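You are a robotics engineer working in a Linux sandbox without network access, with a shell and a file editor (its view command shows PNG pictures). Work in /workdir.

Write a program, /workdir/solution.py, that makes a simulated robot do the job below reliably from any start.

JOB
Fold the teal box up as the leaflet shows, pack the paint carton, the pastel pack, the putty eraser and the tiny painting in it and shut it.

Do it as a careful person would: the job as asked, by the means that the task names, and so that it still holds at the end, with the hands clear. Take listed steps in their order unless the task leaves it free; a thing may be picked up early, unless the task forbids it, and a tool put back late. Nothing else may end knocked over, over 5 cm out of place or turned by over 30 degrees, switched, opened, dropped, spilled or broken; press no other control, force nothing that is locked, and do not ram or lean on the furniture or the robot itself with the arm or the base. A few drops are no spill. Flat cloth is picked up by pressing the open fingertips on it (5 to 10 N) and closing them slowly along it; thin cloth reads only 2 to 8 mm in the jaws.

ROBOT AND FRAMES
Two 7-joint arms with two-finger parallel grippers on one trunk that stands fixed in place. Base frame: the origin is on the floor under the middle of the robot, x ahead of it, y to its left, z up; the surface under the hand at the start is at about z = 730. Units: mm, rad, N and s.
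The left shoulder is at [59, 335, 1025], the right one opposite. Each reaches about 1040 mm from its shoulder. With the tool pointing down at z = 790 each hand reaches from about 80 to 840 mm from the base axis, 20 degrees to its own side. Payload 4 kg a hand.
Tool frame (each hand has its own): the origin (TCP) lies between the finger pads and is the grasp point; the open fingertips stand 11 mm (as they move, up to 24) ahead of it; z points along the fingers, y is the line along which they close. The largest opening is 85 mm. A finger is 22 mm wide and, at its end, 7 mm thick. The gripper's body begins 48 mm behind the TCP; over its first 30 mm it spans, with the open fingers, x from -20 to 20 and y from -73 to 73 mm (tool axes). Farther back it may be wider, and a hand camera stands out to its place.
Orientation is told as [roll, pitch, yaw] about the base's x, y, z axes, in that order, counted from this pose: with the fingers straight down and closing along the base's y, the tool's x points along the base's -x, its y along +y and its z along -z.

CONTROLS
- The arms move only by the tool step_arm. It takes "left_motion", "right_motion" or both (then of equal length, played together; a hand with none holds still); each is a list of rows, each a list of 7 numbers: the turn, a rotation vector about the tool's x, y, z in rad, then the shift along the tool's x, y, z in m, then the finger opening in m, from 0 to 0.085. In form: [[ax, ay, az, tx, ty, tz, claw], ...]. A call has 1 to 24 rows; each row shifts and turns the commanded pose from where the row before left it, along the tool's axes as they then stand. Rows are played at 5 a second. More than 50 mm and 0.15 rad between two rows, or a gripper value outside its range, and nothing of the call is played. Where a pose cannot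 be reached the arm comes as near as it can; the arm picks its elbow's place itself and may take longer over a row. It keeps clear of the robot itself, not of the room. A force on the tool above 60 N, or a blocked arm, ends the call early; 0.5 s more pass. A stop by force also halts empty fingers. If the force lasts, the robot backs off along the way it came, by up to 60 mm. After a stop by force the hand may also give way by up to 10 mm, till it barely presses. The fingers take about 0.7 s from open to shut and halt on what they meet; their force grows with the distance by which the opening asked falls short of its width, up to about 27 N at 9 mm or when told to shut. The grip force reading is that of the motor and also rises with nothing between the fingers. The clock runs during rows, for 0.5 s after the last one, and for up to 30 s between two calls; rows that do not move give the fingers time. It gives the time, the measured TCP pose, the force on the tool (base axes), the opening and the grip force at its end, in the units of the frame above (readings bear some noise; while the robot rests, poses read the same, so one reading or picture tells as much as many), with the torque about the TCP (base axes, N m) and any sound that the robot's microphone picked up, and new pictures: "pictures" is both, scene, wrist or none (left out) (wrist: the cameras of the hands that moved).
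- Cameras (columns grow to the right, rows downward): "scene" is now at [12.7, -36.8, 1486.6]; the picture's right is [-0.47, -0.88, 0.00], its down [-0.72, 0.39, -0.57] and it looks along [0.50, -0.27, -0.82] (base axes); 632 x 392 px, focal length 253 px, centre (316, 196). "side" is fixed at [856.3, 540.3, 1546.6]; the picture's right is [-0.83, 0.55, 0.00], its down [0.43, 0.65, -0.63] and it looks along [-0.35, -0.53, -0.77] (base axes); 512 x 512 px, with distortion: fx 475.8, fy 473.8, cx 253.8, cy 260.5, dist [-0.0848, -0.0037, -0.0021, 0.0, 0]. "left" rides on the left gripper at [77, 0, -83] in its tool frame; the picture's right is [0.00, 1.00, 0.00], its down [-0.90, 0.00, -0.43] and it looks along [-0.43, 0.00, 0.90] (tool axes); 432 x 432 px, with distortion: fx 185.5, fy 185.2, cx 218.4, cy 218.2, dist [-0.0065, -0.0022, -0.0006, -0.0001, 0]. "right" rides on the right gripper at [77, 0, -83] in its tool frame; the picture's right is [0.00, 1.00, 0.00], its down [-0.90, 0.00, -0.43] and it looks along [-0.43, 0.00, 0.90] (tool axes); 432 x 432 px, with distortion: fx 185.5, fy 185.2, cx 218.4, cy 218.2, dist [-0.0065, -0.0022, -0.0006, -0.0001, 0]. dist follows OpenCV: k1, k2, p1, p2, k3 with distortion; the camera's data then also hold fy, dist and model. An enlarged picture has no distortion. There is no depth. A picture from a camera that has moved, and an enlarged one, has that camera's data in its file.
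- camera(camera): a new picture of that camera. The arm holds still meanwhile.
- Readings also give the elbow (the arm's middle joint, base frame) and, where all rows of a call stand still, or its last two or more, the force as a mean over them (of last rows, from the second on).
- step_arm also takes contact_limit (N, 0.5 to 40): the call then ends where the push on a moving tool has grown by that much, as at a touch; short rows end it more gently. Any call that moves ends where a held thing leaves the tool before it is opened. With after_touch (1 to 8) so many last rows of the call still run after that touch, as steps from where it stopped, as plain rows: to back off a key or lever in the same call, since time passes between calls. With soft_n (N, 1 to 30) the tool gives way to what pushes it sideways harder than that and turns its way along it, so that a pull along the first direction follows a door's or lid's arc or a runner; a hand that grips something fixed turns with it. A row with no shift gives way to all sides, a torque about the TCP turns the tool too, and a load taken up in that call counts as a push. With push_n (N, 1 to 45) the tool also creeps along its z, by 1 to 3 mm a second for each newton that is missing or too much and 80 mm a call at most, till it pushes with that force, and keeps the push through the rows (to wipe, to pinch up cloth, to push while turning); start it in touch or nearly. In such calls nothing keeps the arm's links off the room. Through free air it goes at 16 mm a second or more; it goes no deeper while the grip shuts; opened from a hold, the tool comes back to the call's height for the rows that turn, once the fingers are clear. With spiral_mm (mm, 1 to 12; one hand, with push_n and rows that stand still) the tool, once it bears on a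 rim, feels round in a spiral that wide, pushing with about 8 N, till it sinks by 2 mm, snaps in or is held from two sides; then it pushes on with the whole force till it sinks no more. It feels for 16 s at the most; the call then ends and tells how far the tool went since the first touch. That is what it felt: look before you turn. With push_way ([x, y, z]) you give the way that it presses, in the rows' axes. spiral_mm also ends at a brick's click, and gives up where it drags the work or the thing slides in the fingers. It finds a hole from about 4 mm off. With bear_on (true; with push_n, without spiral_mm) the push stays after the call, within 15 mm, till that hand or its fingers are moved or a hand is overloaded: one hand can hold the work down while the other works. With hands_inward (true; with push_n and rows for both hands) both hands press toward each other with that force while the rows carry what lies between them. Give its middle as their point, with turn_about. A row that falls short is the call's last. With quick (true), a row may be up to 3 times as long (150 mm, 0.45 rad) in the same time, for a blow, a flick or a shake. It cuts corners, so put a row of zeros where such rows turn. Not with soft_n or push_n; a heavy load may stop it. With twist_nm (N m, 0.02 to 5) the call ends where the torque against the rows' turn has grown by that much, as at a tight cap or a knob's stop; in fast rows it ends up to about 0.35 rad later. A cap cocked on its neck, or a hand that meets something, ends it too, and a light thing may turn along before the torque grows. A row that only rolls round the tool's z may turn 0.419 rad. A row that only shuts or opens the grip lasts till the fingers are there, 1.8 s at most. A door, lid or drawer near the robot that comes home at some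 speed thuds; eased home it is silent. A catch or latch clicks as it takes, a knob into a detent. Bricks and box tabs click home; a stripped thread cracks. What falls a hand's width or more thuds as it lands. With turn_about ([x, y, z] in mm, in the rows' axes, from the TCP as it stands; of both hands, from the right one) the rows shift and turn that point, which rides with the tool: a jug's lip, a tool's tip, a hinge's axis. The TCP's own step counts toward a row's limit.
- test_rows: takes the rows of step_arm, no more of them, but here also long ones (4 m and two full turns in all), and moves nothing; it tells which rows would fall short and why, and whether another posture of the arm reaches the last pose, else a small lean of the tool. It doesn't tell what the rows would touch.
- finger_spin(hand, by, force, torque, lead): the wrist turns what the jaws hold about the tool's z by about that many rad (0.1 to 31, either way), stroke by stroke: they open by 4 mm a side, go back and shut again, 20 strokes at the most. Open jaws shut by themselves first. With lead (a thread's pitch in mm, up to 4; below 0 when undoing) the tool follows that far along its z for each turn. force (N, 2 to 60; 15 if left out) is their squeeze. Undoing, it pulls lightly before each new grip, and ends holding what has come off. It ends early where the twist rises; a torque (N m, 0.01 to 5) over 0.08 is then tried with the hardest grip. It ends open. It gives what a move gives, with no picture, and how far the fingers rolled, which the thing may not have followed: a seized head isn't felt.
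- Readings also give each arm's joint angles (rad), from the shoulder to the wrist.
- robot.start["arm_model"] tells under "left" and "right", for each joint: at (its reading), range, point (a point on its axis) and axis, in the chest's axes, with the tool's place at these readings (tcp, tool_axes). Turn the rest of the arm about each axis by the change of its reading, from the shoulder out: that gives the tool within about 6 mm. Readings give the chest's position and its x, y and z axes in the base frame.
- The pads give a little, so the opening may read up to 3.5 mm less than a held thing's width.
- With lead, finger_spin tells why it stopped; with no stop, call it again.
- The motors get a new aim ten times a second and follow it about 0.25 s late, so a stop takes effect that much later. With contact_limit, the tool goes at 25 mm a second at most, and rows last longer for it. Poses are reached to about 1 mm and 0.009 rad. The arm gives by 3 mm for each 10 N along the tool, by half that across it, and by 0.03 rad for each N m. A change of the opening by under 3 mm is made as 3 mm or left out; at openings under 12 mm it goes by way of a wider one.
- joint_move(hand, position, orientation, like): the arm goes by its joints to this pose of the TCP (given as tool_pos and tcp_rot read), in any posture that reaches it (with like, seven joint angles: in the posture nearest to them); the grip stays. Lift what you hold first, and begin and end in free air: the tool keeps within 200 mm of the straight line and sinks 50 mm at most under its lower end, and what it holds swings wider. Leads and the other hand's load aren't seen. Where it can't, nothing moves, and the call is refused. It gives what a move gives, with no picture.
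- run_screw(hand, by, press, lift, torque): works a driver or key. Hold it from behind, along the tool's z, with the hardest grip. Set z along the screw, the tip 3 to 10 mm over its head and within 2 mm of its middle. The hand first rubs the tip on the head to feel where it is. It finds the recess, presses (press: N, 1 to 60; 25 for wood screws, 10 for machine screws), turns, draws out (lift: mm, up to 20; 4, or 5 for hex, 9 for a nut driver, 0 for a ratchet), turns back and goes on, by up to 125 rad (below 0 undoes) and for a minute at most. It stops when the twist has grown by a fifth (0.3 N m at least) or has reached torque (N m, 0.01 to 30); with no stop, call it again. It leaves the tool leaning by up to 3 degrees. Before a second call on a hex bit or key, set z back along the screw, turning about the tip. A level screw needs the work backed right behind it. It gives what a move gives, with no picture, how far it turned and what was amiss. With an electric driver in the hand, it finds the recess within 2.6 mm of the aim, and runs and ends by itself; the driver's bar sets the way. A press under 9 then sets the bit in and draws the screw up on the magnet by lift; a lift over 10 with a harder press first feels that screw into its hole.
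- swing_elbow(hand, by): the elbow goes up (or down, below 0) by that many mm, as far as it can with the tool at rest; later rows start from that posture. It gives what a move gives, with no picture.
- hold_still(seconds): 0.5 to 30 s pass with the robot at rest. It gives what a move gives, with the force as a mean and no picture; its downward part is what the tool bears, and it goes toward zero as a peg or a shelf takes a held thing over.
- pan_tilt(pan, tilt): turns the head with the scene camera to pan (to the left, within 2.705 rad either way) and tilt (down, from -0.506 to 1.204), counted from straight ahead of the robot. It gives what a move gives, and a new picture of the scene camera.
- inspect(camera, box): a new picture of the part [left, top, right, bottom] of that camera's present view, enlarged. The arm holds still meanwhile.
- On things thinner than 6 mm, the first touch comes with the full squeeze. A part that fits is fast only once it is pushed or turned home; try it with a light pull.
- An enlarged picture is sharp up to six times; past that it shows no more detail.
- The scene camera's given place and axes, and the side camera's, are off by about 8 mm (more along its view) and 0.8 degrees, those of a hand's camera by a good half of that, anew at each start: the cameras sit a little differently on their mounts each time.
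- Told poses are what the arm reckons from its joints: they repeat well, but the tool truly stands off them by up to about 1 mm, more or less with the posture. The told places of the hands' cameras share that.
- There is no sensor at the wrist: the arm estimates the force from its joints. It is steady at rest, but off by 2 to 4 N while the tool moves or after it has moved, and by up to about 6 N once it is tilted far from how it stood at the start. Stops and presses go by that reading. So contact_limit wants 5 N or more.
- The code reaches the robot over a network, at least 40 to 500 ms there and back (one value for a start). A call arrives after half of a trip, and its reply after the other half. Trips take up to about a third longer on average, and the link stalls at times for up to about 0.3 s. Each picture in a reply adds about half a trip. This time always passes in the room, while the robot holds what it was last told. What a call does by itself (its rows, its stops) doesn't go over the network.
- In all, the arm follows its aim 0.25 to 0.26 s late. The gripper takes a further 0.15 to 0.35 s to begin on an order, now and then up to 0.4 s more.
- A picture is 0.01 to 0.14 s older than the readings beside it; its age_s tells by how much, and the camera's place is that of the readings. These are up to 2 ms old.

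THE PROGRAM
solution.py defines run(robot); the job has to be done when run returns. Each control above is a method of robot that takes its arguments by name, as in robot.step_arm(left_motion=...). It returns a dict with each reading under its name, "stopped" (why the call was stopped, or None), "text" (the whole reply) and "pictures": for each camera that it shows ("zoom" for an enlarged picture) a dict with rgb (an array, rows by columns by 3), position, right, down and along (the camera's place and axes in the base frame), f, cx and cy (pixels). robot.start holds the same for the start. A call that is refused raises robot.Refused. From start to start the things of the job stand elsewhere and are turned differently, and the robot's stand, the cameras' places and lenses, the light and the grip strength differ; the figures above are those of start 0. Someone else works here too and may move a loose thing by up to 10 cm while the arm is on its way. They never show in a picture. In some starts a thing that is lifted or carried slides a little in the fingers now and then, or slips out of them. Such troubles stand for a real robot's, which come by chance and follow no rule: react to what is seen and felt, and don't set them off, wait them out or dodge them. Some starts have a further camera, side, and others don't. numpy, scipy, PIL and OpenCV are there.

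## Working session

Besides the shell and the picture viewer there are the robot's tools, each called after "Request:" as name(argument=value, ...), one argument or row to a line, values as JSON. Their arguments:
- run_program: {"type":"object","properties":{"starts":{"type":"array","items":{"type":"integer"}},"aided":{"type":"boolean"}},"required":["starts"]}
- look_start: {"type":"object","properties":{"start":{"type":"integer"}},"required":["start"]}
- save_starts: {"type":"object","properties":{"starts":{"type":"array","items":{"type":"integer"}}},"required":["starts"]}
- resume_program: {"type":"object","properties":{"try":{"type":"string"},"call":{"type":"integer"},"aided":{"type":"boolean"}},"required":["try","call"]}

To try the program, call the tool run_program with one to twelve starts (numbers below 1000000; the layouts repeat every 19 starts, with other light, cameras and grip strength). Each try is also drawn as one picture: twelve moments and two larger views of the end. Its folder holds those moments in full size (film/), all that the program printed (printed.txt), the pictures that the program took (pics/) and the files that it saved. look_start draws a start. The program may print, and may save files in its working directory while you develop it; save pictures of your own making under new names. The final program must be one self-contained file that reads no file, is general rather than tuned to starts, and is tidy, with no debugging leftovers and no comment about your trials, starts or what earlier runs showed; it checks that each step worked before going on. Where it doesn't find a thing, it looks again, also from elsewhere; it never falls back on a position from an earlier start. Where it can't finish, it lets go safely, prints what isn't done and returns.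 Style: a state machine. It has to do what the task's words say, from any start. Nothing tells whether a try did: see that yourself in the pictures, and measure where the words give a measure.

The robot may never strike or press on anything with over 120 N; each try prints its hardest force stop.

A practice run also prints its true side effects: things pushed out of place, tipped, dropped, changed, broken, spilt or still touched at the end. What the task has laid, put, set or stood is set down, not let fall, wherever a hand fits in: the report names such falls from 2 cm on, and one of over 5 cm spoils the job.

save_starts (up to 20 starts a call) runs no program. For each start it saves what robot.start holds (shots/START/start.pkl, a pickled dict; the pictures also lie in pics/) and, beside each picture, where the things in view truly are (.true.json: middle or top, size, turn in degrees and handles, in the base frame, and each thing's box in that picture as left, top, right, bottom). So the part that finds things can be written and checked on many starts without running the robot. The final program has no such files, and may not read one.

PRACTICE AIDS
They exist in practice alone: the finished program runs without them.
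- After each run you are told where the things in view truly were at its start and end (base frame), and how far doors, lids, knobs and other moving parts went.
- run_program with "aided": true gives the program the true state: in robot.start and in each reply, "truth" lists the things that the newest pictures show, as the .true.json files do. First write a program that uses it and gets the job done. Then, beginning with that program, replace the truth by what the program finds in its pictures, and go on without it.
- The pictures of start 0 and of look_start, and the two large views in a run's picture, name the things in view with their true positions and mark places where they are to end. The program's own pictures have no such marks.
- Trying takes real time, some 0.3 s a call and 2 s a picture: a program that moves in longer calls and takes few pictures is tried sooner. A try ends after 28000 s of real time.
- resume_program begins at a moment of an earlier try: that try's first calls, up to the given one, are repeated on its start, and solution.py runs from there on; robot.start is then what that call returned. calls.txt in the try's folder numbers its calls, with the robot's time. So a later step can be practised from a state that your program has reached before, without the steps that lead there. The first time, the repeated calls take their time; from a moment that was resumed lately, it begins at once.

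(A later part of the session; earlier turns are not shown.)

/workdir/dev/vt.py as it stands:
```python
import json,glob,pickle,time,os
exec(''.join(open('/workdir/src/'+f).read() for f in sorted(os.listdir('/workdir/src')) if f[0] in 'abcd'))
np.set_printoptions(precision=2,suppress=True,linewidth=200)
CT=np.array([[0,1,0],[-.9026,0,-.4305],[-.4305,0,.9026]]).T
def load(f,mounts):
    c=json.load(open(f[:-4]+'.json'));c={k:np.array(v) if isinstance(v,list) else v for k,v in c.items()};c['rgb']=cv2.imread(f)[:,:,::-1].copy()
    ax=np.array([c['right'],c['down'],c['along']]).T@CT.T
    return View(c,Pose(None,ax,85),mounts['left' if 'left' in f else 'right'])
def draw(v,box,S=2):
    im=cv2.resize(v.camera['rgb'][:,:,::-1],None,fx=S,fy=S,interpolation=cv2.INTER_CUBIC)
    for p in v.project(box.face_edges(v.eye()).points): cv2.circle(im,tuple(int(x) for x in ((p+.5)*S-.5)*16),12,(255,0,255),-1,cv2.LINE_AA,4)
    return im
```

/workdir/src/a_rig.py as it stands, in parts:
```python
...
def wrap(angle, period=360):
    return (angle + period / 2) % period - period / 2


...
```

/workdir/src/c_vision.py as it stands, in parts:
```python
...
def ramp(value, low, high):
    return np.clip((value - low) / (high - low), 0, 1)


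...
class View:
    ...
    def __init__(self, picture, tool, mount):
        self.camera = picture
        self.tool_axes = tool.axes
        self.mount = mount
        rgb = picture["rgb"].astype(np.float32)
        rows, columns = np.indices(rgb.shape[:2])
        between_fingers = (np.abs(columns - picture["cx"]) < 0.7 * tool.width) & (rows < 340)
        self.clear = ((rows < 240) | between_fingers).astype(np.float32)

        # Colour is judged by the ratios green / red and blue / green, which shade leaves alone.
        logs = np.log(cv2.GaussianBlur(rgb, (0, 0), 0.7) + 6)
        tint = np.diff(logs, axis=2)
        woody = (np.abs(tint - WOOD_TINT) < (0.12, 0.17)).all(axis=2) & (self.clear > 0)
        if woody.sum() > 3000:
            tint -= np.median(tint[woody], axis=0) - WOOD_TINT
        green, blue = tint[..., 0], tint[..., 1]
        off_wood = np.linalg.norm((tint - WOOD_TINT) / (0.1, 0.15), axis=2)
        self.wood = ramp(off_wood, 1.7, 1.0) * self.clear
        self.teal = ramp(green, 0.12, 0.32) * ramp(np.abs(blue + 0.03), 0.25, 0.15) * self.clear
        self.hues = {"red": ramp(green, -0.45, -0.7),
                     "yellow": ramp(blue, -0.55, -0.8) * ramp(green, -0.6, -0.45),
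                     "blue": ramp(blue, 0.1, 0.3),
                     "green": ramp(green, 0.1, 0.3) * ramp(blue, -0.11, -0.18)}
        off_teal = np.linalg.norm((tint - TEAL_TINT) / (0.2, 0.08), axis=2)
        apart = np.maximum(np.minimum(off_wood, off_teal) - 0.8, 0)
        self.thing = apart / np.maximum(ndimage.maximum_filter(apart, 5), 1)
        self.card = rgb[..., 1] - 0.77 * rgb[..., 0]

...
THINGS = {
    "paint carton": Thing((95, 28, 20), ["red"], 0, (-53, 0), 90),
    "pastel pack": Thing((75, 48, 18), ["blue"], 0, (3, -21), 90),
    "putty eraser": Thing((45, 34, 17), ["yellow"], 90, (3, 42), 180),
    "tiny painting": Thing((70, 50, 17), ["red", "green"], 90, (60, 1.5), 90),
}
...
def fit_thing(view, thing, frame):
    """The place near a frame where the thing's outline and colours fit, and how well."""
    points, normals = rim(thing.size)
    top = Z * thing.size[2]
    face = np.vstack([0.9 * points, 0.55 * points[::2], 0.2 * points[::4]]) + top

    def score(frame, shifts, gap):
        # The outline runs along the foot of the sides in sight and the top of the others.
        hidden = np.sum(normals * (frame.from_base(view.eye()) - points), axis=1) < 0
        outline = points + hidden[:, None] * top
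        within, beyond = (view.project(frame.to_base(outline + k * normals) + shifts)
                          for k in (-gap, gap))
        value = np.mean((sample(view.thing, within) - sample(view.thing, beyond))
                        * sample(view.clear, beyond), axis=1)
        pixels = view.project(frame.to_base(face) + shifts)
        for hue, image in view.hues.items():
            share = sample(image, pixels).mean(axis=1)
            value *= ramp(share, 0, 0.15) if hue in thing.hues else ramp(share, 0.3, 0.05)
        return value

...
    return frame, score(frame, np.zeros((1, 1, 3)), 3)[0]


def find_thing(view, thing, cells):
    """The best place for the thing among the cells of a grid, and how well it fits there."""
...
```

View /workdir/pics/m.png

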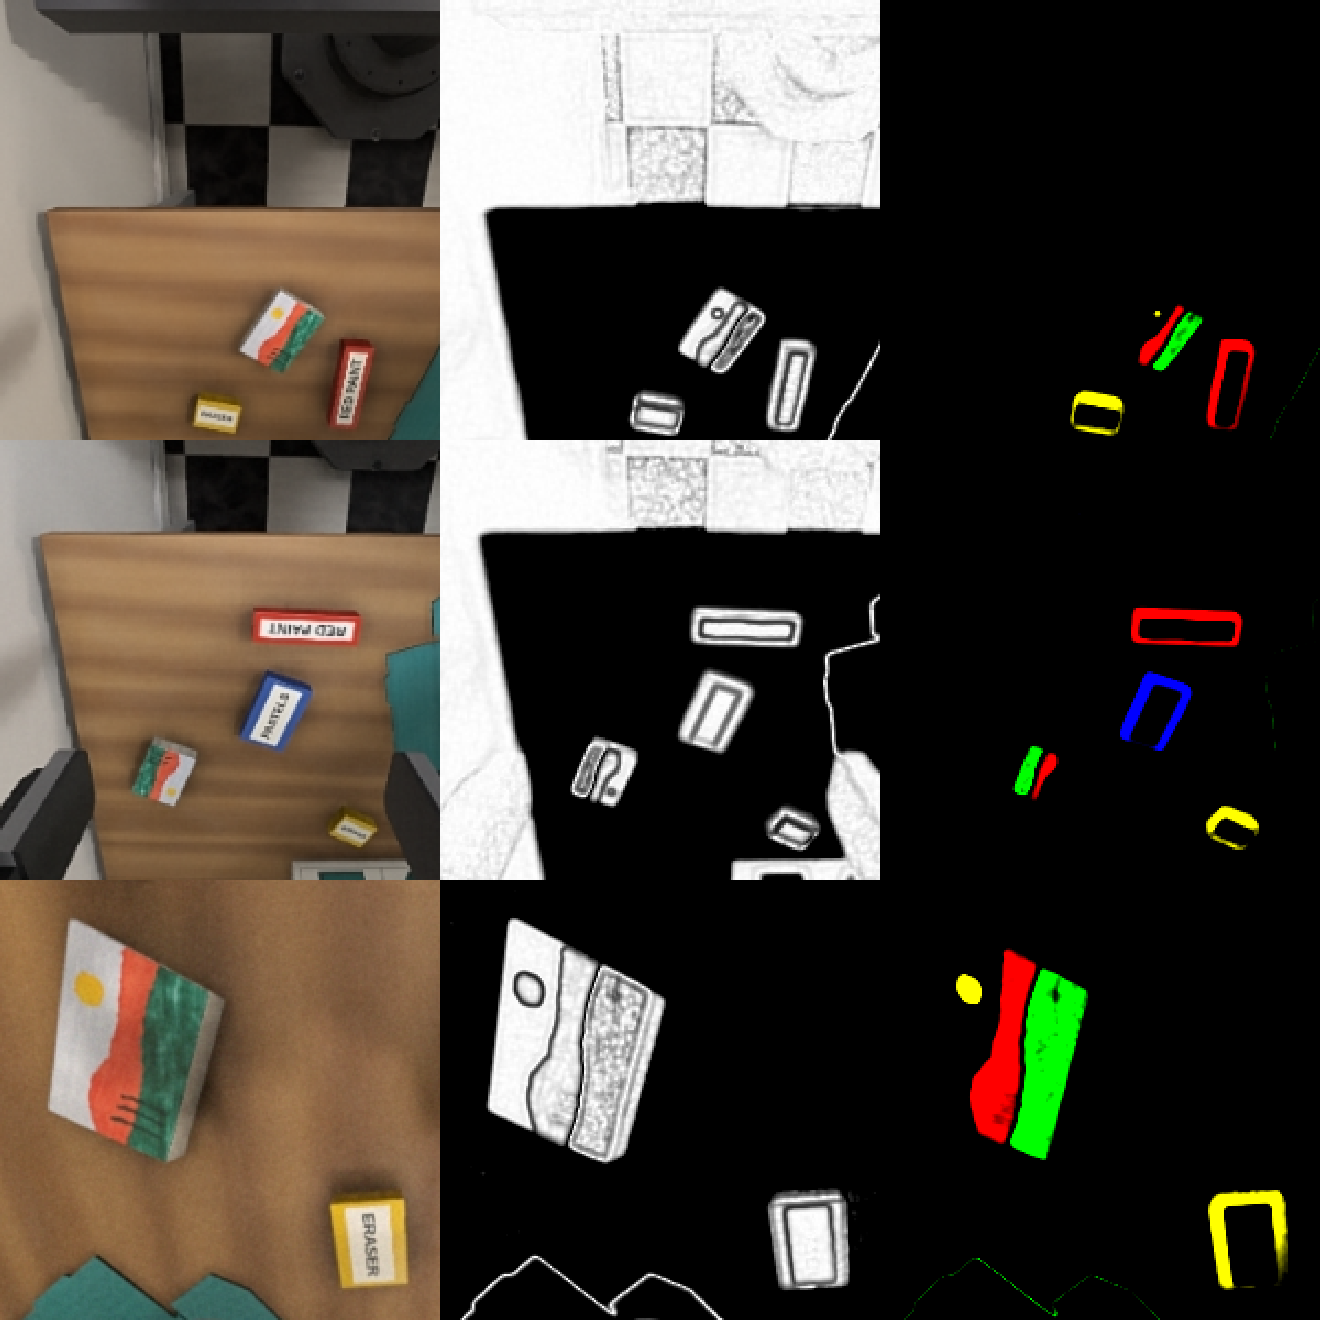

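```bash
cd /workdir; python3 - <<'E'
s=open('src/c_vision.py').read()
s=s.replace('''        self.thing = apart / np.maximum(ndimage.maximum_filter(apart, 5), 1)
''','''        apart /= np.maximum(ndimage.maximum_filter(apart, 3), 1)
        self.thing = ndimage.grey_opening(ndimage.grey_closing(apart, 4), 3)
''')
s=s.replace("face = np.vstack([0.9 * points, 0.55 * points[::2], 0.2 * points[::4]]) + top","face = np.vstack([points - normals, 0.6 * points[::2], 0.2 * points[::4]]) + top")
s=s.replace("ramp(share, 0, 0.15)","ramp(share, 0, 0.12)")
open('src/c_vision.py','w').write(s)
E
python3 /tmp/t.py
cat > /tmp/t2.py <<'E'
exec(open('dev/vt.py').read())
cells=np.stack(np.meshgrid(np.arange(200,900,5.),np.arange(-620,200,5.),730,indexing='ij'),-1)[:,:,0]
for s in (20,30,31):
    o,yaw,mounts=pickle.load(open(f'/tmp/cal{s}.pkl','rb'))
    th={t['name']:t for f in glob.glob(f'shots/{s-19}/pics/*.true.json') for t in json.load(open(f))['things']}
    fs=[f for f in sorted(glob.glob(f'runs/038_start{s}/pics/*right.png')) if '000_' not in f]
    for fn in fs[:2]+fs[5:]:
        v=load(fn,mounts);o=[]
        for n,t in THINGS.items():
            f,q=find_thing(v,t,cells)
            o.append(n[:5]+' none' if f is None else f"{n[:5]} q{q:.2f} {f.origin[0]-th[n]['centre'][0]:.1f},{f.origin[1]-th[n]['centre'][1]:.1f},{wrap(f.yaw-th[n]['yaw'],180):.1f}")
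        print(s,fn[-13:-10],' | '.join(o))
E
python3 /tmp/t2.py
```

```text
0 paint q0.89 1,-5,-0 | paste q0.77 2,-6,-0 | putty q0.52 4,-6,-0 | tiny  q0.76 1,-7,-0 0.4
1 paint q0.73 -1,-0,-0 | paste q0.68 -0,2,0 | putty q0.59 2,4,2 | tiny  q0.62 2,2,1 0.4
2 paint q0.67 -9,3,-0 | paste q0.62 -6,-4,-0 | putty q0.52 -4,4,0 | tiny  q0.31 -4,-1,1 0.5
3 paint q0.60 -4,-2,-1 | paste q0.48 2,-2,-2 | putty q0.44 4,-6,-6 | tiny  q0.43 1,-2,2 0.5
4 paint q0.67 1,5,0 | paste q0.74 0,9,0 | putty q0.02 12,-18,68 | tiny  q0.75 2,7,0 0.5
5 paint q0.43 -10,-8,0 | paste q0.65 1,0,1 | putty q0.39 4,8,4 | tiny  q0.44 6,2,0 0.3
6 paint q0.54 -2,-9,0 | paste q0.75 2,4,0 | putty q0.48 2,7,2 | tiny  q0.76 2,4,-2 0.3
7 paint q0.81 -2,-4,0 | paste q0.69 -4,-4,0 | putty q0.29 -10,-5,6 | tiny  q0.57 -8,-2,3 0.4
8 paint q0.82 -5,-8,-0 | paste q0.30 -10,-12,2 | putty q0.68 -4,-8,4 | tiny  q0.41 -4,-9,0 0.4
9 paint q0.82 2,0,0 | paste q0.56 -1,1,-1 | putty q0.34 2,-4,90 | tiny  q0.70 1,-2,-2 0.3
10 paint q0.47 -16,9,0 | paste q0.54 -6,-3,2 | putty q0.71 -1,-4,0 | tiny  q0.67 -3,-3,-3 0.4
11 paint q0.74 -4,4,1 | paste q0.42 1,14,0 | putty q0.64 2,8,-1 | tiny  q0.68 3,0,0 0.4
12 paint q0.70 2,-4,-0 | paste q0.61 4,-1,-2 | putty q0.54 0,-3,3 | tiny  q0.80 2,0,-0 0.4
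13 paint q0.52 -2,3,0 | paste q0.49 0,-2,-0 | putty q0.41 2,0,8 | tiny  q0.50 0,-0,-4 0.4
14 paint q0.65 -2,-0,1 | paste q0.70 -2,1,-0 | putty q0.20 -10,1,75 | tiny  q0.58 -3,-1,0 0.5
15 paint q0.32 0,-8,0 | paste q0.76 -0,-1,1 | putty q0.46 2,-4,-1 | tiny  q0.60 -1,-2,3 0.4
16 paint q0.45 -16,4,0 | paste q0.29 -4,-19,-84 | putty q0.40 2,-13,-88 | tiny  q0.68 2,0,-1 0.4
17 paint q0.78 -0,2,1 | paste q0.67 1,2,-0 | putty q0.54 4,4,-0 | tiny  none! 0.3
18 paint q0.57 6,-23,-0 | paste q0.74 -4,-10,0 | putty q0.42 -6,-8,3 | tiny  none! 0.2
20 008 paint q0.70 0.5,0.0,-0.5 | paste q0.53 3.0,-1.0,0.0 | putty q0.66 4.5,0.5,-0.5 | tiny  q0.79 1.0,-2.0,-1.5
20 011 paint q0.24 260.0,31.5,15.0 | paste q0.76 0.0,-1.0,-0.5 | putty q0.49 1.0,-4.5,0.5 | tiny  q0.52 -1.5,-2.0,0.0
20 039 paint q0.83 1.0,-1.0,-1.0 | paste q0.42 7.0,-3.5,-0.5 | putty q0.35 -2.0,-2.5,37.5 | tiny  q0.33 1.0,-2.5,-1.5
20 042 paint q0.93 0.5,-1.0,-0.5 | paste q0.87 1.0,-0.5,0.0 | putty q0.65 1.0,1.0,-1.5 | tiny  none
20 044 paint none | paste q0.94 0.5,-1.0,-0.5 | putty q0.84 1.5,-1.0,-0.5 | tiny  none
30 008 paint q0.36 16.5,1.5,-3.0 | paste q0.41 -4.0,-1.0,0.0 | putty q0.55 -2.0,-0.5,-1.0 | tiny  q0.75 0.0,-2.5,0.0
30 012 paint none | paste q0.72 -1.0,-3.0,0.0 | putty q0.68 1.5,-2.5,1.0 | tiny  none
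30 038 paint q0.88 -3.0,1.5,0.0 | paste q0.48 -3.0,3.0,1.0 | putty q0.42 -6.0,0.5,-18.0 | tiny  none
30 041 paint q0.95 -2.0,-0.5,0.5 | paste q0.80 -2.0,0.5,-0.5 | putty q0.72 -0.5,0.5,-3.0 | tiny  none
30 043 paint q0.94 -2.5,-0.5,1.0 | paste q0.82 -3.0,0.0,-0.5 | putty q0.78 -2.5,0.0,0.0 | tiny  none
30 046 paint q0.38 251.5,-56.5,57.5 | paste none | putty none | tiny  q0.87 -3.0,0.5,0.5
31 008 paint q0.65 1.0,-0.5,0.5 | paste q0.61 2.5,0.5,-1.0 | putty q0.23 -0.5,-6.0,-3.5 | tiny  q0.56 1.0,0.0,2.0
31 011 paint q0.39 40.0,114.5,-2.0 | paste q0.55 2.5,1.5,-1.0 | putty q0.62 1.0,-2.0,2.5 | tiny  q0.82 1.0,-0.5,-0.5
31 037 paint q0.59 -3.5,-7.0,0.0 | paste q0.13 -13.0,-25.5,-65.5 | putty q0.10 1.5,-13.5,6.0 | tiny  q0.88 -1.5,2.0,0.0
31 040 paint q0.29 13.5,31.0,-1.0 | paste q0.62 -0.5,-3.0,-0.5 | putty none | tiny  q0.40 -3.0,-0.5,3.0
31 042 paint q0.40 36.0,116.0,-0.5 | paste none | putty q0.82 -1.0,0.5,-0.5 | tiny  q0.97 0.5,0.5,0.0
31 045 paint q0.77 0.0,1.0,-0.5 | paste q0.70 -1.0,0.5,-3.0 | putty none | tiny  q0.90 -1.0,0.5,0.0
```

```bash
cd /workdir; ls; ls src dev; wc -l src/* dev/lib2.py; cat src/a_rig.py
```

```text
dev
info.py
info2.py
mont.py
pics
rect.py
runs
shots
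solution.py
src
start0
dev:
e1.py
e10.py
e11.py
e12.py
e13.py
e14.py
e15.py
e16.py
e17.py
e18.py
e2.py
e3.py
e4.py
e5.py
e6.py
e7.py
e8.py
e9.py
kin.py
lib0.py
lib1.py
lib2.py
lib2_ok.py
vt.py
x1.py

src:
a_rig.py
b_model.py
c_vision.py
  232 src/a_rig.py
  132 src/b_model.py
  252 src/c_vision.py
  338 dev/lib2.py
  954 total
"""Fold the teal box, pack the four art things in it and shut it.

The wrist cameras find the blank, the things and the free room on the table.
The blank is slid to a place that both arms reach and folded in the leaflet's
order: one hand holds it down while the other bends each crease well past its
angle, since card springs back. Every step is checked in a picture and done
again where it fell short.

Units are mm, degrees and newtons. The box frame has its origin on the table
under the middle of the floor, u toward the right side and v toward the lid.
"""
import re
from collections import Counter, namedtuple

import cv2
import numpy as np
from scipy import ndimage, optimize
from scipy.spatial.transform import Rotation

L, R = "left", "right"
X, Y, Z = np.eye(3)
Pose = namedtuple("Pose", "p axes width")


class GiveUp(Exception):
    """The job cannot be carried on."""


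class Jam(Exception):
    """A move was stopped by force or fell short."""


class Slip(Exception):
    """A carried thing left the fingers."""


# ---------------------------------------------------------------- geometry

def vec(*values):
    return np.array(values, float)


def sin(angle):
    return np.sin(np.radians(angle))


def cos(angle):
    return np.cos(np.radians(angle))


def wrap(angle, period=360):
    return (angle + period / 2) % period - period / 2


def turn(axis, angle):
    return Rotation.from_rotvec(axis / np.linalg.norm(axis) * np.radians(angle)).as_matrix()


def down(yaw):
    """Tool axes with the fingers down; at yaw 0 the camera is on the robot's side."""
    return turn(Z, yaw) @ np.diag([-1.0, 1.0, -1.0])


def tip_length(width):
    """How far the fingertips stand ahead of the TCP at this opening."""
    return 24 - 57.15 * (0.9957 - np.sqrt(1 - (width / 114.3 - 0.0924) ** 2))


class Frame:
    """A frame that lies flat on the table."""

    def __init__(self, x, y, yaw, z):
        self.origin = vec(x, y, z)
        self.yaw = yaw
        self.axes = turn(Z, yaw)

    def to_base(self, points):
        return self.origin + np.asarray(points, float) @ self.axes.T

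    def from_base(self, points):
        return (np.asarray(points, float) - self.origin) @ self.axes

    def moved(self, dx=0, dy=0, dyaw=0):
        x, y, z = self.origin
        return Frame(x + dx, y + dy, self.yaw + dyaw, z)

    def tip(self, point, axes, width=0):
        """The pose that puts the middle of the fingertips at a point of this frame."""
        axes = self.axes @ axes
        return Pose(self.to_base(point) - axes[:, 2] * tip_length(width), axes, width)


# ---------------------------------------------------------------- the arms

SHOULDER = {L: vec(60, 335, 1025), R: vec(60, -335, 1025)}
YAW_RANGE = {L: (-70, 250), R: (20, 340)}
WRIST_LENGTH = 310
WRIST_RANGE = (270, 722)


def reach_margin(hand, pose):
    """By how much the wrist lies within the shell that it can reach."""
    wrist = pose.p - WRIST_LENGTH * pose.axes[:, 2]
    distance = np.linalg.norm(wrist - SHOULDER[hand])
    return min(distance - WRIST_RANGE[0], WRIST_RANGE[1] - distance)


def hand_yaw(hand, axes):
    """The tool's yaw, counted within the range of that hand's last joint."""
    middle = np.mean(YAW_RANGE[hand])
    return middle + wrap(np.degrees(np.arctan2(-axes[1, 0], -axes[0, 0])) - middle)


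class Rig:
    """Both arms, driven by absolute poses."""

    def __init__(self, robot):
        self.robot = robot
        self.state = robot.start
        self.aim = {}
        self.carrying = False
        for hand in (L, R):
            self.aim[hand] = self.pose(hand)._replace(width=min(85, self.width(hand)))

    def width(self, hand):
        return self.state[hand + "_width"]

    def force(self, hand):
        return np.array(self.state[hand + "_wrist_force"], float)

    def pose(self, hand):
        axes = Rotation.from_euler("xyz", self.state[hand + "_tcp_rot"]).as_matrix() @ down(0)
        return Pose(np.array(self.state[hand + "_tool_pos"], float), axes, self.width(hand))

    def fingertips(self, hand):
        pose = self.pose(hand)
        return pose.p + pose.axes[:, 2] * tip_length(pose.width)

    def sync(self, hand):
        """Take the measured pose for the commanded one."""
        self.aim[hand] = self.pose(hand)._replace(width=self.aim[hand].width)

    def subdivide(self, paths, step, swing):
        """Cut the paths of the hands into steps short enough for a row each."""
        last = {hand: self.aim[hand] for hand in paths}
        steps = []
        for goals in zip(*paths.values()):
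            goals = dict(zip(paths, goals))
            spin = {h: Rotation.from_matrix(last[h].axes.T @ goals[h].axes).as_rotvec()
                    for h in paths}
            need = max(max(np.linalg.norm(goals[h].p - last[h].p) / step,
                           np.degrees(np.linalg.norm(spin[h])) / swing) for h in paths)
            count = max(1, int(np.ceil(need - 1e-6)))
            for part in np.arange(1, count + 1) / count:
                steps.append({h: Pose(last[h].p + part * (goals[h].p - last[h].p),
                                      last[h].axes @ Rotation.from_rotvec(part * spin[h]).as_matrix(),
                                      goals[h].width) for h in paths})
            last = goals
        return steps

    def rows(self, hand, poses):
        rows, last = [], self.aim[hand]
        for pose in poses:
            spin = Rotation.from_matrix(last.axes.T @ pose.axes).as_rotvec()
            shift = last.axes.T @ (pose.p - last.p) / 1000
            rows.append([float(x) for x in (*spin, *shift, np.clip(pose.width, 0, 85) / 1000)])
            last = pose
        return rows

    def play(self, paths, step=40, swing=7.5, settle=1, **options):
        """Move the hands through their poses together. True if a touch ended the move."""
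        steps = self.subdivide(paths, step, swing)
        steps += steps[-1:] * settle
        while steps:
            batch, steps = steps[:24], steps[24:]
            motions = {h + "_motion": self.rows(h, [s[h] for s in batch]) for h in paths}
            self.state = self.robot.step_arm(**motions, **options)
            self.aim.update(batch[-1])
            stopped = self.state["stopped"] or ""
            short = "out of reach" in self.state["text"]
            if stopped or short or "push_n" in options:
                for hand in paths:
                    self.sync(hand)
            if "as much as was asked" in stopped:
                return True
            if "left the tool" in stopped:
                if self.carrying:
                    raise Slip()
                row = re.search(r"row (\d+)", stopped)
                rest = batch[int(row.group(1)) - 1 if row else -1:] + steps
                steps = self.subdivide({h: [s[h] for s in rest] for h in paths}, step, swing)
            elif stopped or short:
                raise Jam(stopped or "a pose is out of reach")
        return False

    def go(self, hand, *poses, **options):
        return self.play({hand: poses}, **options)

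    def shift(self, hand, by, **options):
        aim = self.aim[hand]
        return self.go(hand, aim._replace(p=aim.p + by), **options)

    def grip(self, hand, width, settle=3):
        self.go(hand, self.aim[hand]._replace(width=width), settle=settle)

    def wait(self, seconds):
        self.state = self.robot.hold_still(seconds=seconds)

    def travel(self, hand, goal, height):
        """Go up to a height, across while turning the way the wrist can, and down."""
        self.sync(hand)
        start = self.aim[hand]
        above = [vec(*pose.p[:2], max(pose.p[2], height)) for pose in (start, goal)]
        yaws = [hand_yaw(hand, pose.axes) for pose in (start, goal)]
        path = [start._replace(p=above[0])]
        if abs(yaws[1] - yaws[0]) > 120:
            path.append(Pose(np.mean(above, axis=0), down(np.mean(yaws)), goal.width))
        self.go(hand, *path, goal._replace(p=above[1]), goal)

    def take_posture(self, hand, joints):
        """Bring the arm into the posture nearest to these joint angles, the tool in place."""
        self.state = self.robot.joint_move(
            hand=hand, position=list(self.state[hand + "_tool_pos"]),
            orientation=list(self.state[hand + "_tcp_rot"]), like=list(joints))
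        self.sync(hand)

    def picture(self, hand, window=None):
        """A picture of a hand's camera, or of a part of its view."""
        if window is None:
            return self.robot.camera(camera=hand)["pictures"][hand]
        return self.robot.inspect(camera=hand, box=[int(x) for x in window])["pictures"]["zoom"]
```

```bash
cd /workdir; cat src/b_model.py; cat src/c_vision.py
```

```text
# ---------------------------------------------------------------- the box

BOARD = 3.0
Panel = namedtuple("Panel", "parent hinge out outline")
Edges = namedtuple("Edges", "points along outward owner")


def symmetric(*half):
    return [*half, *((-u, v) for u, v in reversed(half))]


def cut_panels():
    """Each panel's parent, a point of its crease, its way outward and its flat outline."""
    panels = {
        "floor": (None, (0, 0), (0, 1), symmetric((101.5, -81.6), (101.5, 81.5))),
        "front wall": ("floor", (0, -81.6), (0, -1), symmetric((103, -129.7), (103, -81.6))),
        "wall top": ("front wall", (0, -129.7), (0, -1),
                     symmetric((98.7, -136.5), (98.7, -129.7))),
        "inner wall": ("wall top", (0, -136.5), (0, -1),
                       symmetric((96.1, -182.3), (98.7, -136.5))),
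        "back wall": ("floor", (0, 81.5), (0, 1), symmetric((103, 81.5), (103, 129.7))),
        "lid": ("back wall", (0, 129.7), (0, 1), symmetric((97.5, 129.7), (97.5, 282.1))),
        "flap": ("lid", (0, 282.1), (0, 1), symmetric((93.4, 282.1), (80.5, 322.3))),
    }
    for side, s in (("left", -1), ("right", 1)):
        parts = {
            "side": ("floor", (101.5, 0), (1, 0),
                     [(101.5, -78.2), (149.5, -78.2), (149.5, 78.2), (101.5, 78.2)]),
            "front ear": (side + " side", (126, -78.2), (0, -1),
                          [(104.5, -138.3), (137.7, -138.3), (147.7, -118.3), (147.7, -78.2),
                           (104.5, -78.2)]),
            "back ear": (side + " side", (126, 78.2), (0, 1),
                         [(104.5, 78.2), (147.7, 78.2), (147.7, 113.3), (137.7, 133.3),
                          (104.5, 133.3)]),
            "wing": ("lid", (97.2, 205), (1, 0),
                     [(97.2, 135), (107, 138.5), (117, 147.2), (125.3, 157.3), (136.9, 180),
                      (136.9, 260.3), (97.2, 276.8)]),
            "tab": ("inner wall", (57, -182.3), (0, -1),
                    [(41, -185.3), (73, -185.3), (74, -182.3), (40, -182.3)]),
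        }
        for part, (parent, hinge, out, outline) in parts.items():
            panels[side + " " + part] = (parent, (s * hinge[0], hinge[1]), (s * out[0], out[1]),
                                         [(s * u, v) for u, v in outline[::s]])
    return {name: Panel(parent, vec(*hinge, BOARD / 2), vec(*out, 0), np.array(outline, float))
            for name, (parent, hinge, out, outline) in panels.items()}


PANELS = cut_panels()


def inside(outline, points):
    """Which points lie within a convex outline that runs counterclockwise."""
    side = np.roll(outline, -1, axis=0) - outline
    to = points[:, None, :2] - outline
    return (side[:, 0] * to[..., 1] - side[:, 1] * to[..., 0] >= 0).all(axis=1)


def on_blank(points):
    return np.any([inside(panel.outline, points) for panel in PANELS.values()], axis=0)


def cut_edges(spacing=5):
    """Points along the cut edges of the flat blank, in the middle of the board."""
    rows = []
    for index, panel in enumerate(PANELS.values()):
        for a, b in zip(panel.outline, np.roll(panel.outline, -1, axis=0)):
            length = np.linalg.norm(b - a)
            du, dv = (b - a) / length
            count = int(length / spacing)
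            for part in (np.arange(count) + 0.5) / max(count, 1):
                rows.append([*(a + part * (b - a)), BOARD / 2, du, dv, 0, dv, -du, 0, index])
    rows = np.array(rows)
    rows = rows[~on_blank(rows[:, :3] + 0.5 * rows[:, 6:9])]
    return Edges(rows[:, :3], rows[:, 3:6], rows[:, 6:9], rows[:, 9].astype(int))


EDGES = cut_edges()
GRID = np.stack(np.meshgrid(np.arange(-168, 170, 16), np.arange(-200, 345, 16), BOARD / 2),
                axis=-1).reshape(-1, 3)


class Box:
    """Where the box lies and how far each crease is bent."""

    def __init__(self, frame, angles=None):
        self.frame = frame
        self.angles = {**dict.fromkeys(PANELS, 0.0), **(angles or {})}
        self.placing = {None: (frame.axes, frame.origin)}
        for name, panel in PANELS.items():
            axes, origin = self.placing[panel.parent]
            bend = turn(np.cross(panel.out, Z), self.angles[name])
            self.placing[name] = (axes @ bend, origin + axes @ (panel.hinge - bend @ panel.hinge))

    def bent(self, angles):
        return Box(self.frame, {**self.angles, **angles})

    def placed(self, frame):
        return Box(frame, self.angles)

    def to_base(self, name, points):
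        axes, origin = self.placing[name]
        return origin + np.asarray(points, float) @ axes.T

    def face_edges(self, eye):
        """The cut edges in the base frame, on the face of each panel that the eye sees."""
        axes, origin = (np.array(x)[EDGES.owner] for x in zip(*map(self.placing.get, PANELS)))
        points, along, outward = (np.einsum("nij,nj->ni", axes, x) for x in EDGES[:3])
        points += origin
        normal = axes[:, :, 2]
        facing = np.sign(np.sum(normal * (eye - points), axis=1, keepdims=True))
        return Edges(points + normal * facing * BOARD / 2, along, outward, EDGES.owner)

    def crossings(self, eye, points):
        """For each panel, where the rays from the eye through the points meet it.

        The result is a share of the way to the point, or infinite for a miss.
        """
        shares = []
        for name, panel in PANELS.items():
            axes, origin = self.placing[name]
            start, ray = (eye - origin) @ axes, (points - eye) @ axes
            share = (BOARD / 2 - start[2]) / np.where(np.abs(ray[:, 2]) < 1e-9, 1e-9, ray[:, 2])
            hit = inside(panel.outline, start + share[:, None] * ray) & (share > 0)
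            shares.append(np.where(hit, share, np.inf))
        return np.array(shares)

    def surface(self):
        """Points spread over all the panels, in the base frame."""
        return np.vstack([self.to_base(name, GRID[inside(panel.outline, GRID)])
                          for name, panel in PANELS.items()])


# ---------------------------------------------------------------- seeing

def sample(image, pixels, outside=0.0):
    """The image's values at fractional pixel places."""
    return ndimage.map_coordinates(image, [pixels[..., 1], pixels[..., 0]], order=1, cval=outside)


def ramp(value, low, high):
    return np.clip((value - low) / (high - low), 0, 1)


WOOD_TINT = vec(-0.26, -0.35)
TEAL_TINT = vec(0.62, -0.04)


class View:
    """A picture of a wrist camera, sorted by colour, with the camera's place."""

    def __init__(self, picture, tool, mount):
        self.camera = picture
        self.tool_axes = tool.axes
        self.mount = mount
        rgb = picture["rgb"].astype(np.float32)
        rows, columns = np.indices(rgb.shape[:2])
        between_fingers = (np.abs(columns - picture["cx"]) < 0.7 * tool.width) & (rows < 340)
        self.clear = ((rows < 240) | between_fingers).astype(np.float32)

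        # Colour is judged by the ratios green / red and blue / green, which shade leaves alone.
        logs = np.log(cv2.GaussianBlur(rgb, (0, 0), 0.7) + 6)
        tint = np.diff(logs, axis=2)
        woody = (np.abs(tint - WOOD_TINT) < (0.12, 0.17)).all(axis=2) & (self.clear > 0)
        if woody.sum() > 3000:
            tint -= np.median(tint[woody], axis=0) - WOOD_TINT
        green, blue = tint[..., 0], tint[..., 1]
        off_wood = np.linalg.norm((tint - WOOD_TINT) / (0.1, 0.15), axis=2)
        self.wood = ramp(off_wood, 1.7, 1.0) * self.clear
        self.teal = ramp(green, 0.12, 0.32) * ramp(np.abs(blue + 0.03), 0.25, 0.15) * self.clear
        self.hues = {"red": ramp(green, -0.45, -0.7),
                     "yellow": ramp(blue, -0.55, -0.8) * ramp(green, -0.6, -0.45),
                     "blue": ramp(blue, 0.1, 0.3),
                     "green": ramp(green, 0.1, 0.3) * ramp(blue, -0.11, -0.18)}
        off_teal = np.linalg.norm((tint - TEAL_TINT) / (0.2, 0.08), axis=2)
        apart = np.maximum(np.minimum(off_wood, off_teal) - 0.8, 0)
        apart /= np.maximum(ndimage.maximum_filter(apart, 3), 1)
        self.thing = ndimage.grey_opening(ndimage.grey_closing(apart, 4), 3)
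        self.card = rgb[..., 1] - 0.77 * rgb[..., 0]

    def eye(self):
        return self.camera["position"] + self.tool_axes @ self.mount[3:]

    def project(self, points, mount=None):
        """Pixel places of base points. The mount is the camera's true turn and shift."""
        camera, tool = self.camera, self.tool_axes
        mount = self.mount if mount is None else mount
        told = np.array([camera["right"], camera["down"], camera["along"]]).T
        axes = Rotation.from_rotvec(tool @ mount[:3], degrees=True).as_matrix() @ told
        local = (points - camera["position"] - tool @ mount[3:]) @ axes
        depth = np.maximum(local[..., 2], 1)
        x, y = (np.clip(local[..., i] / depth, -2, 2) for i in (0, 1))
        k1, k2, p1, p2, k3 = camera.get("dist", np.zeros(5))
        r2 = x * x + y * y
        gain = 1 + r2 * (k1 + r2 * (k2 + r2 * k3))
        x, y = (x * gain + 2 * p1 * x * y + p2 * (r2 + 2 * x * x),
                y * gain + 2 * p2 * x * y + p1 * (r2 + 2 * y * y))
        return np.stack([camera["cx"] + x * camera["f"],
                         camera["cy"] + y * camera.get("fy", camera["f"])], axis=-1)

    def at(self, image, points):
        return sample(image, self.project(points))

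    def edge_normals(self, edges):
        """Pixel places of edge points, the way off the panel there and the face's scale."""
        pixels = self.project(edges.points)
        along = self.project(edges.points + edges.along) - pixels
        normals = along[:, ::-1] * (1, -1) / (np.linalg.norm(along, axis=1, keepdims=True) + 1e-9)
        scale = np.sum((self.project(edges.points + edges.outward) - pixels) * normals, axis=1)
        return pixels, normals * np.sign(scale)[:, None], np.abs(scale)


Matches = namedtuple("Matches", "view points normals found expected")


def match_outline(view, box, reach):
    """Pair the model's outline with the nearest places where teal ends in the picture."""
    eye = view.eye()
    edges = box.face_edges(eye)
    pixels, normals, scale = view.edge_normals(edges)
    beyond = edges.points + edges.outward * (3 / np.maximum(scale, 0.1))[:, None]
    usable = (np.isinf(box.crossings(eye, beyond)).all(axis=0) & (scale > 0.12)
              & (sample(view.clear, pixels + 3 * normals) * sample(view.clear, pixels - 3 * normals)
                 > 0.99))
    pixels, normals = pixels[usable], normals[usable]
    offsets = np.arange(-reach - 3, reach + 3.01, 0.5)
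    lines = pixels[:, None] + offsets[:, None] * normals[:, None]
    fall = -ndimage.gaussian_filter1d(sample(view.card, lines, np.nan), 1.5, axis=1, order=1)
    teal = sample(view.teal, lines)
    fall = np.nan_to_num(fall)[:, 5:-5]
    score = (fall * teal[:, :-10] * (1 - teal[:, 10:] * 0.7))[:, 1:-1]
    best = score.argmax(axis=1) + 1
    row = np.arange(len(best))
    before, peak, after = (fall[row, best + i] for i in (-1, 0, 1))
    fine = np.clip((after - before) / (2 * np.maximum(2 * peak - before - after, 1e-3)), -1, 1)
    found = pixels + (offsets[best + 5] + 0.5 * fine)[:, None] * normals
    good = score.max(axis=1, initial=0) > 2.5
    points = box.frame.from_base(edges.points[usable][good])
    return Matches(view, points, normals[good], found[good], int(usable.sum()))


def misfit(matches, frame, mount=None):
    pixels = matches.view.project(frame.to_base(matches.points), mount)
    return np.sum((pixels - matches.found) * matches.normals, axis=1)


def fit_frame(views, box, mounts=(), reaches=(10, 5, 3)):
    """Shift and turn the box onto its outline; the mounts given are corrected along with it.

    Returns the box and the share of its outline that the pictures bear out.
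    """
    spread = np.tile([0.5, 0.5, 0.5, 4, 4, 4], len(mounts))
    for reach in reaches:
        matches = [match_outline(view, box, reach) for view in views]

        def residuals(x):
            frame = box.frame.moved(*x[:3])
            trial = {id(mount): x[3 + 6 * i:9 + 6 * i] for i, mount in enumerate(mounts)}
            errors = [misfit(m, frame, trial.get(id(m.view.mount))) for m in matches]
            return np.concatenate([*errors, x[:3] / 30, x[3:] / spread / 2])

        x = optimize.least_squares(residuals, np.concatenate([np.zeros(3), *mounts]),
                                   loss="cauchy", f_scale=reach / 5).x
        box = box.placed(box.frame.moved(*x[:3]))
        for i, mount in enumerate(mounts):
            mount[:] = x[3 + 6 * i:9 + 6 * i]
    agreeing = sum(np.sum(np.abs(misfit(m, box.frame)) < 1.2) for m in matches)
    return box, agreeing / max(40, sum(m.expected for m in matches))


def best_frame(frame, score, rounds):
    """Search ever finer grids of shifts and turns; score(frame, shifts) rates many at once."""
    for distance, step, angle, swing in rounds:
        shifts = np.arange(-distance, distance + step / 2, step)
        shifts = np.stack(np.meshgrid(shifts, shifts, 0), axis=-1).reshape(-1, 1, 3)
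        trials = []
        for dyaw in np.arange(-angle, angle + swing / 2, swing):
            scores = score(frame.moved(dyaw=dyaw), shifts)
            trials.append((scores.max(), *shifts[scores.argmax(), 0, :2], dyaw))
        value, *change = max(trials)
        frame = frame.moved(*change)
    return frame, value


def search_box(views, box, distance, angle):
    """The place within a distance and an angle where the box covers the teal best."""
    on = box.surface()
    around = box.frame.to_base(GRID)
    around = around[np.isinf(box.crossings(views[0].eye(), around)).all(axis=0)]
    points = box.frame.from_base(np.vstack([on, around]))
    weights = np.r_[np.ones(len(on)), -np.ones(len(around))]
    evidence = [cv2.GaussianBlur(view.teal - view.clear / 2, (0, 0), 2) for view in views]

    def score(frame, shifts):
        moved = frame.to_base(points) + shifts
        return sum(view.at(image, moved) for view, image in zip(views, evidence)) @ weights

    return box.placed(best_frame(box.frame, score, [(distance, 20, angle, 10), (18, 6, 9, 3)])[0])


def edge_contrast(view, box, names):
    """How plainly teal ends along the cut edges of these panels."""
    eye = view.eye()
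    edges = box.face_edges(eye)
    chosen = np.isin(edges.owner, [list(PANELS).index(name) for name in names])
    edges = Edges(*(x[chosen] for x in edges))
    pixels, normals, _ = view.edge_normals(edges)
    shares = box.crossings(eye, edges.points)
    shares[edges.owner, np.arange(len(pixels))] = np.inf
    within, beyond = (sample(view.card, pixels + k * normals, np.nan) for k in (-1.2, 1.2))
    fall = np.nan_to_num(np.clip((within - beyond) / np.maximum(within, 15), 0, 1))
    fall *= sample(view.teal, pixels - 2 * normals) * sample(view.clear, pixels + 2 * normals)
    return np.mean(fall * (shares.min(axis=0) > 0.98))


def measure_crease(view, box, name, low, high):
    """The angle of a crease, within limits, that the picture shows best."""
    def contrast(angle):
        return edge_contrast(view, box.bent({name: angle}), [name])

    best = max(np.arange(low, high + 1, 2.0), key=contrast)
    best = max(best + np.arange(-1.5, 2, 0.5), key=contrast)
    return best, contrast(best)


# ---------------------------------------------------------------- the things to pack

Thing = namedtuple("Thing", "size hues grip_yaw slot slot_yaw")
THINGS = {
    "paint carton": Thing((95, 28, 20), ["red"], 0, (-53, 0), 90),
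    "pastel pack": Thing((75, 48, 18), ["blue"], 0, (3, -21), 90),
    "putty eraser": Thing((45, 34, 17), ["yellow"], 90, (3, 42), 180),
    "tiny painting": Thing((70, 50, 17), ["red", "green"], 90, (60, 1.5), 90),
}


def rim(size, spacing=6):
    """Points round a rectangle about the origin, and the way outward at each."""
    points, normals = [], []
    for across, along in ((0, 1), (1, 0)):
        count = int(size[along] / spacing)
        for sign in (-1, 1):
            normal = sign * np.eye(3)[across]
            for part in (np.arange(count) + 0.5) / count - 0.5:
                points.append(normal * size[across] / 2 + np.eye(3)[along] * part * size[along])
                normals.append(normal)
    return np.array(points), np.array(normals)


def fit_thing(view, thing, frame):
    """The place near a frame where the thing's outline and colours fit, and how well."""
    points, normals = rim(thing.size)
    top = Z * thing.size[2]
    face = np.vstack([points - normals, 0.6 * points[::2], 0.2 * points[::4]]) + top

    def score(frame, shifts, gap):
        # The outline runs along the foot of the sides in sight and the top of the others.
        hidden = np.sum(normals * (frame.from_base(view.eye()) - points), axis=1) < 0
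        outline = points + hidden[:, None] * top
        within, beyond = (view.project(frame.to_base(outline + k * normals) + shifts)
                          for k in (-gap, gap))
        value = np.mean((sample(view.thing, within) - sample(view.thing, beyond))
                        * sample(view.clear, beyond), axis=1)
        pixels = view.project(frame.to_base(face) + shifts)
        for hue, image in view.hues.items():
            share = sample(image, pixels).mean(axis=1)
            value *= ramp(share, 0, 0.12) if hue in thing.hues else ramp(share, 0.3, 0.05)
        return value

    frame, _ = best_frame(frame, lambda f, s: score(f, s, 4), [(20, 4, 90, 9)])
    frame, _ = best_frame(frame, lambda f, s: score(f, s, 2), [(5, 1, 8, 2), (1, 0.5, 2, 0.5)])
    return frame, score(frame, np.zeros((1, 1, 3)), 3)[0]


def find_thing(view, thing, cells):
    """The best place for the thing among the cells of a grid, and how well it fits there."""
    top = cells + Z * thing.size[2]
    likely = np.prod([ndimage.gaussian_filter(view.at(view.hues[hue] * view.clear, top), 3)
                      for hue in thing.hues], axis=0)
    peaks = (likely == ndimage.maximum_filter(likely, 9)) & (likely > 0.05 ** len(thing.hues))
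    seeds = cells[peaks][np.argsort(-likely[peaks])[:4]]
    fits = [fit_thing(view, thing, Frame(x, y, 0, z)) for x, y, z in seeds]
    return max(fits, key=lambda fit: fit[1], default=(None, 0))
```

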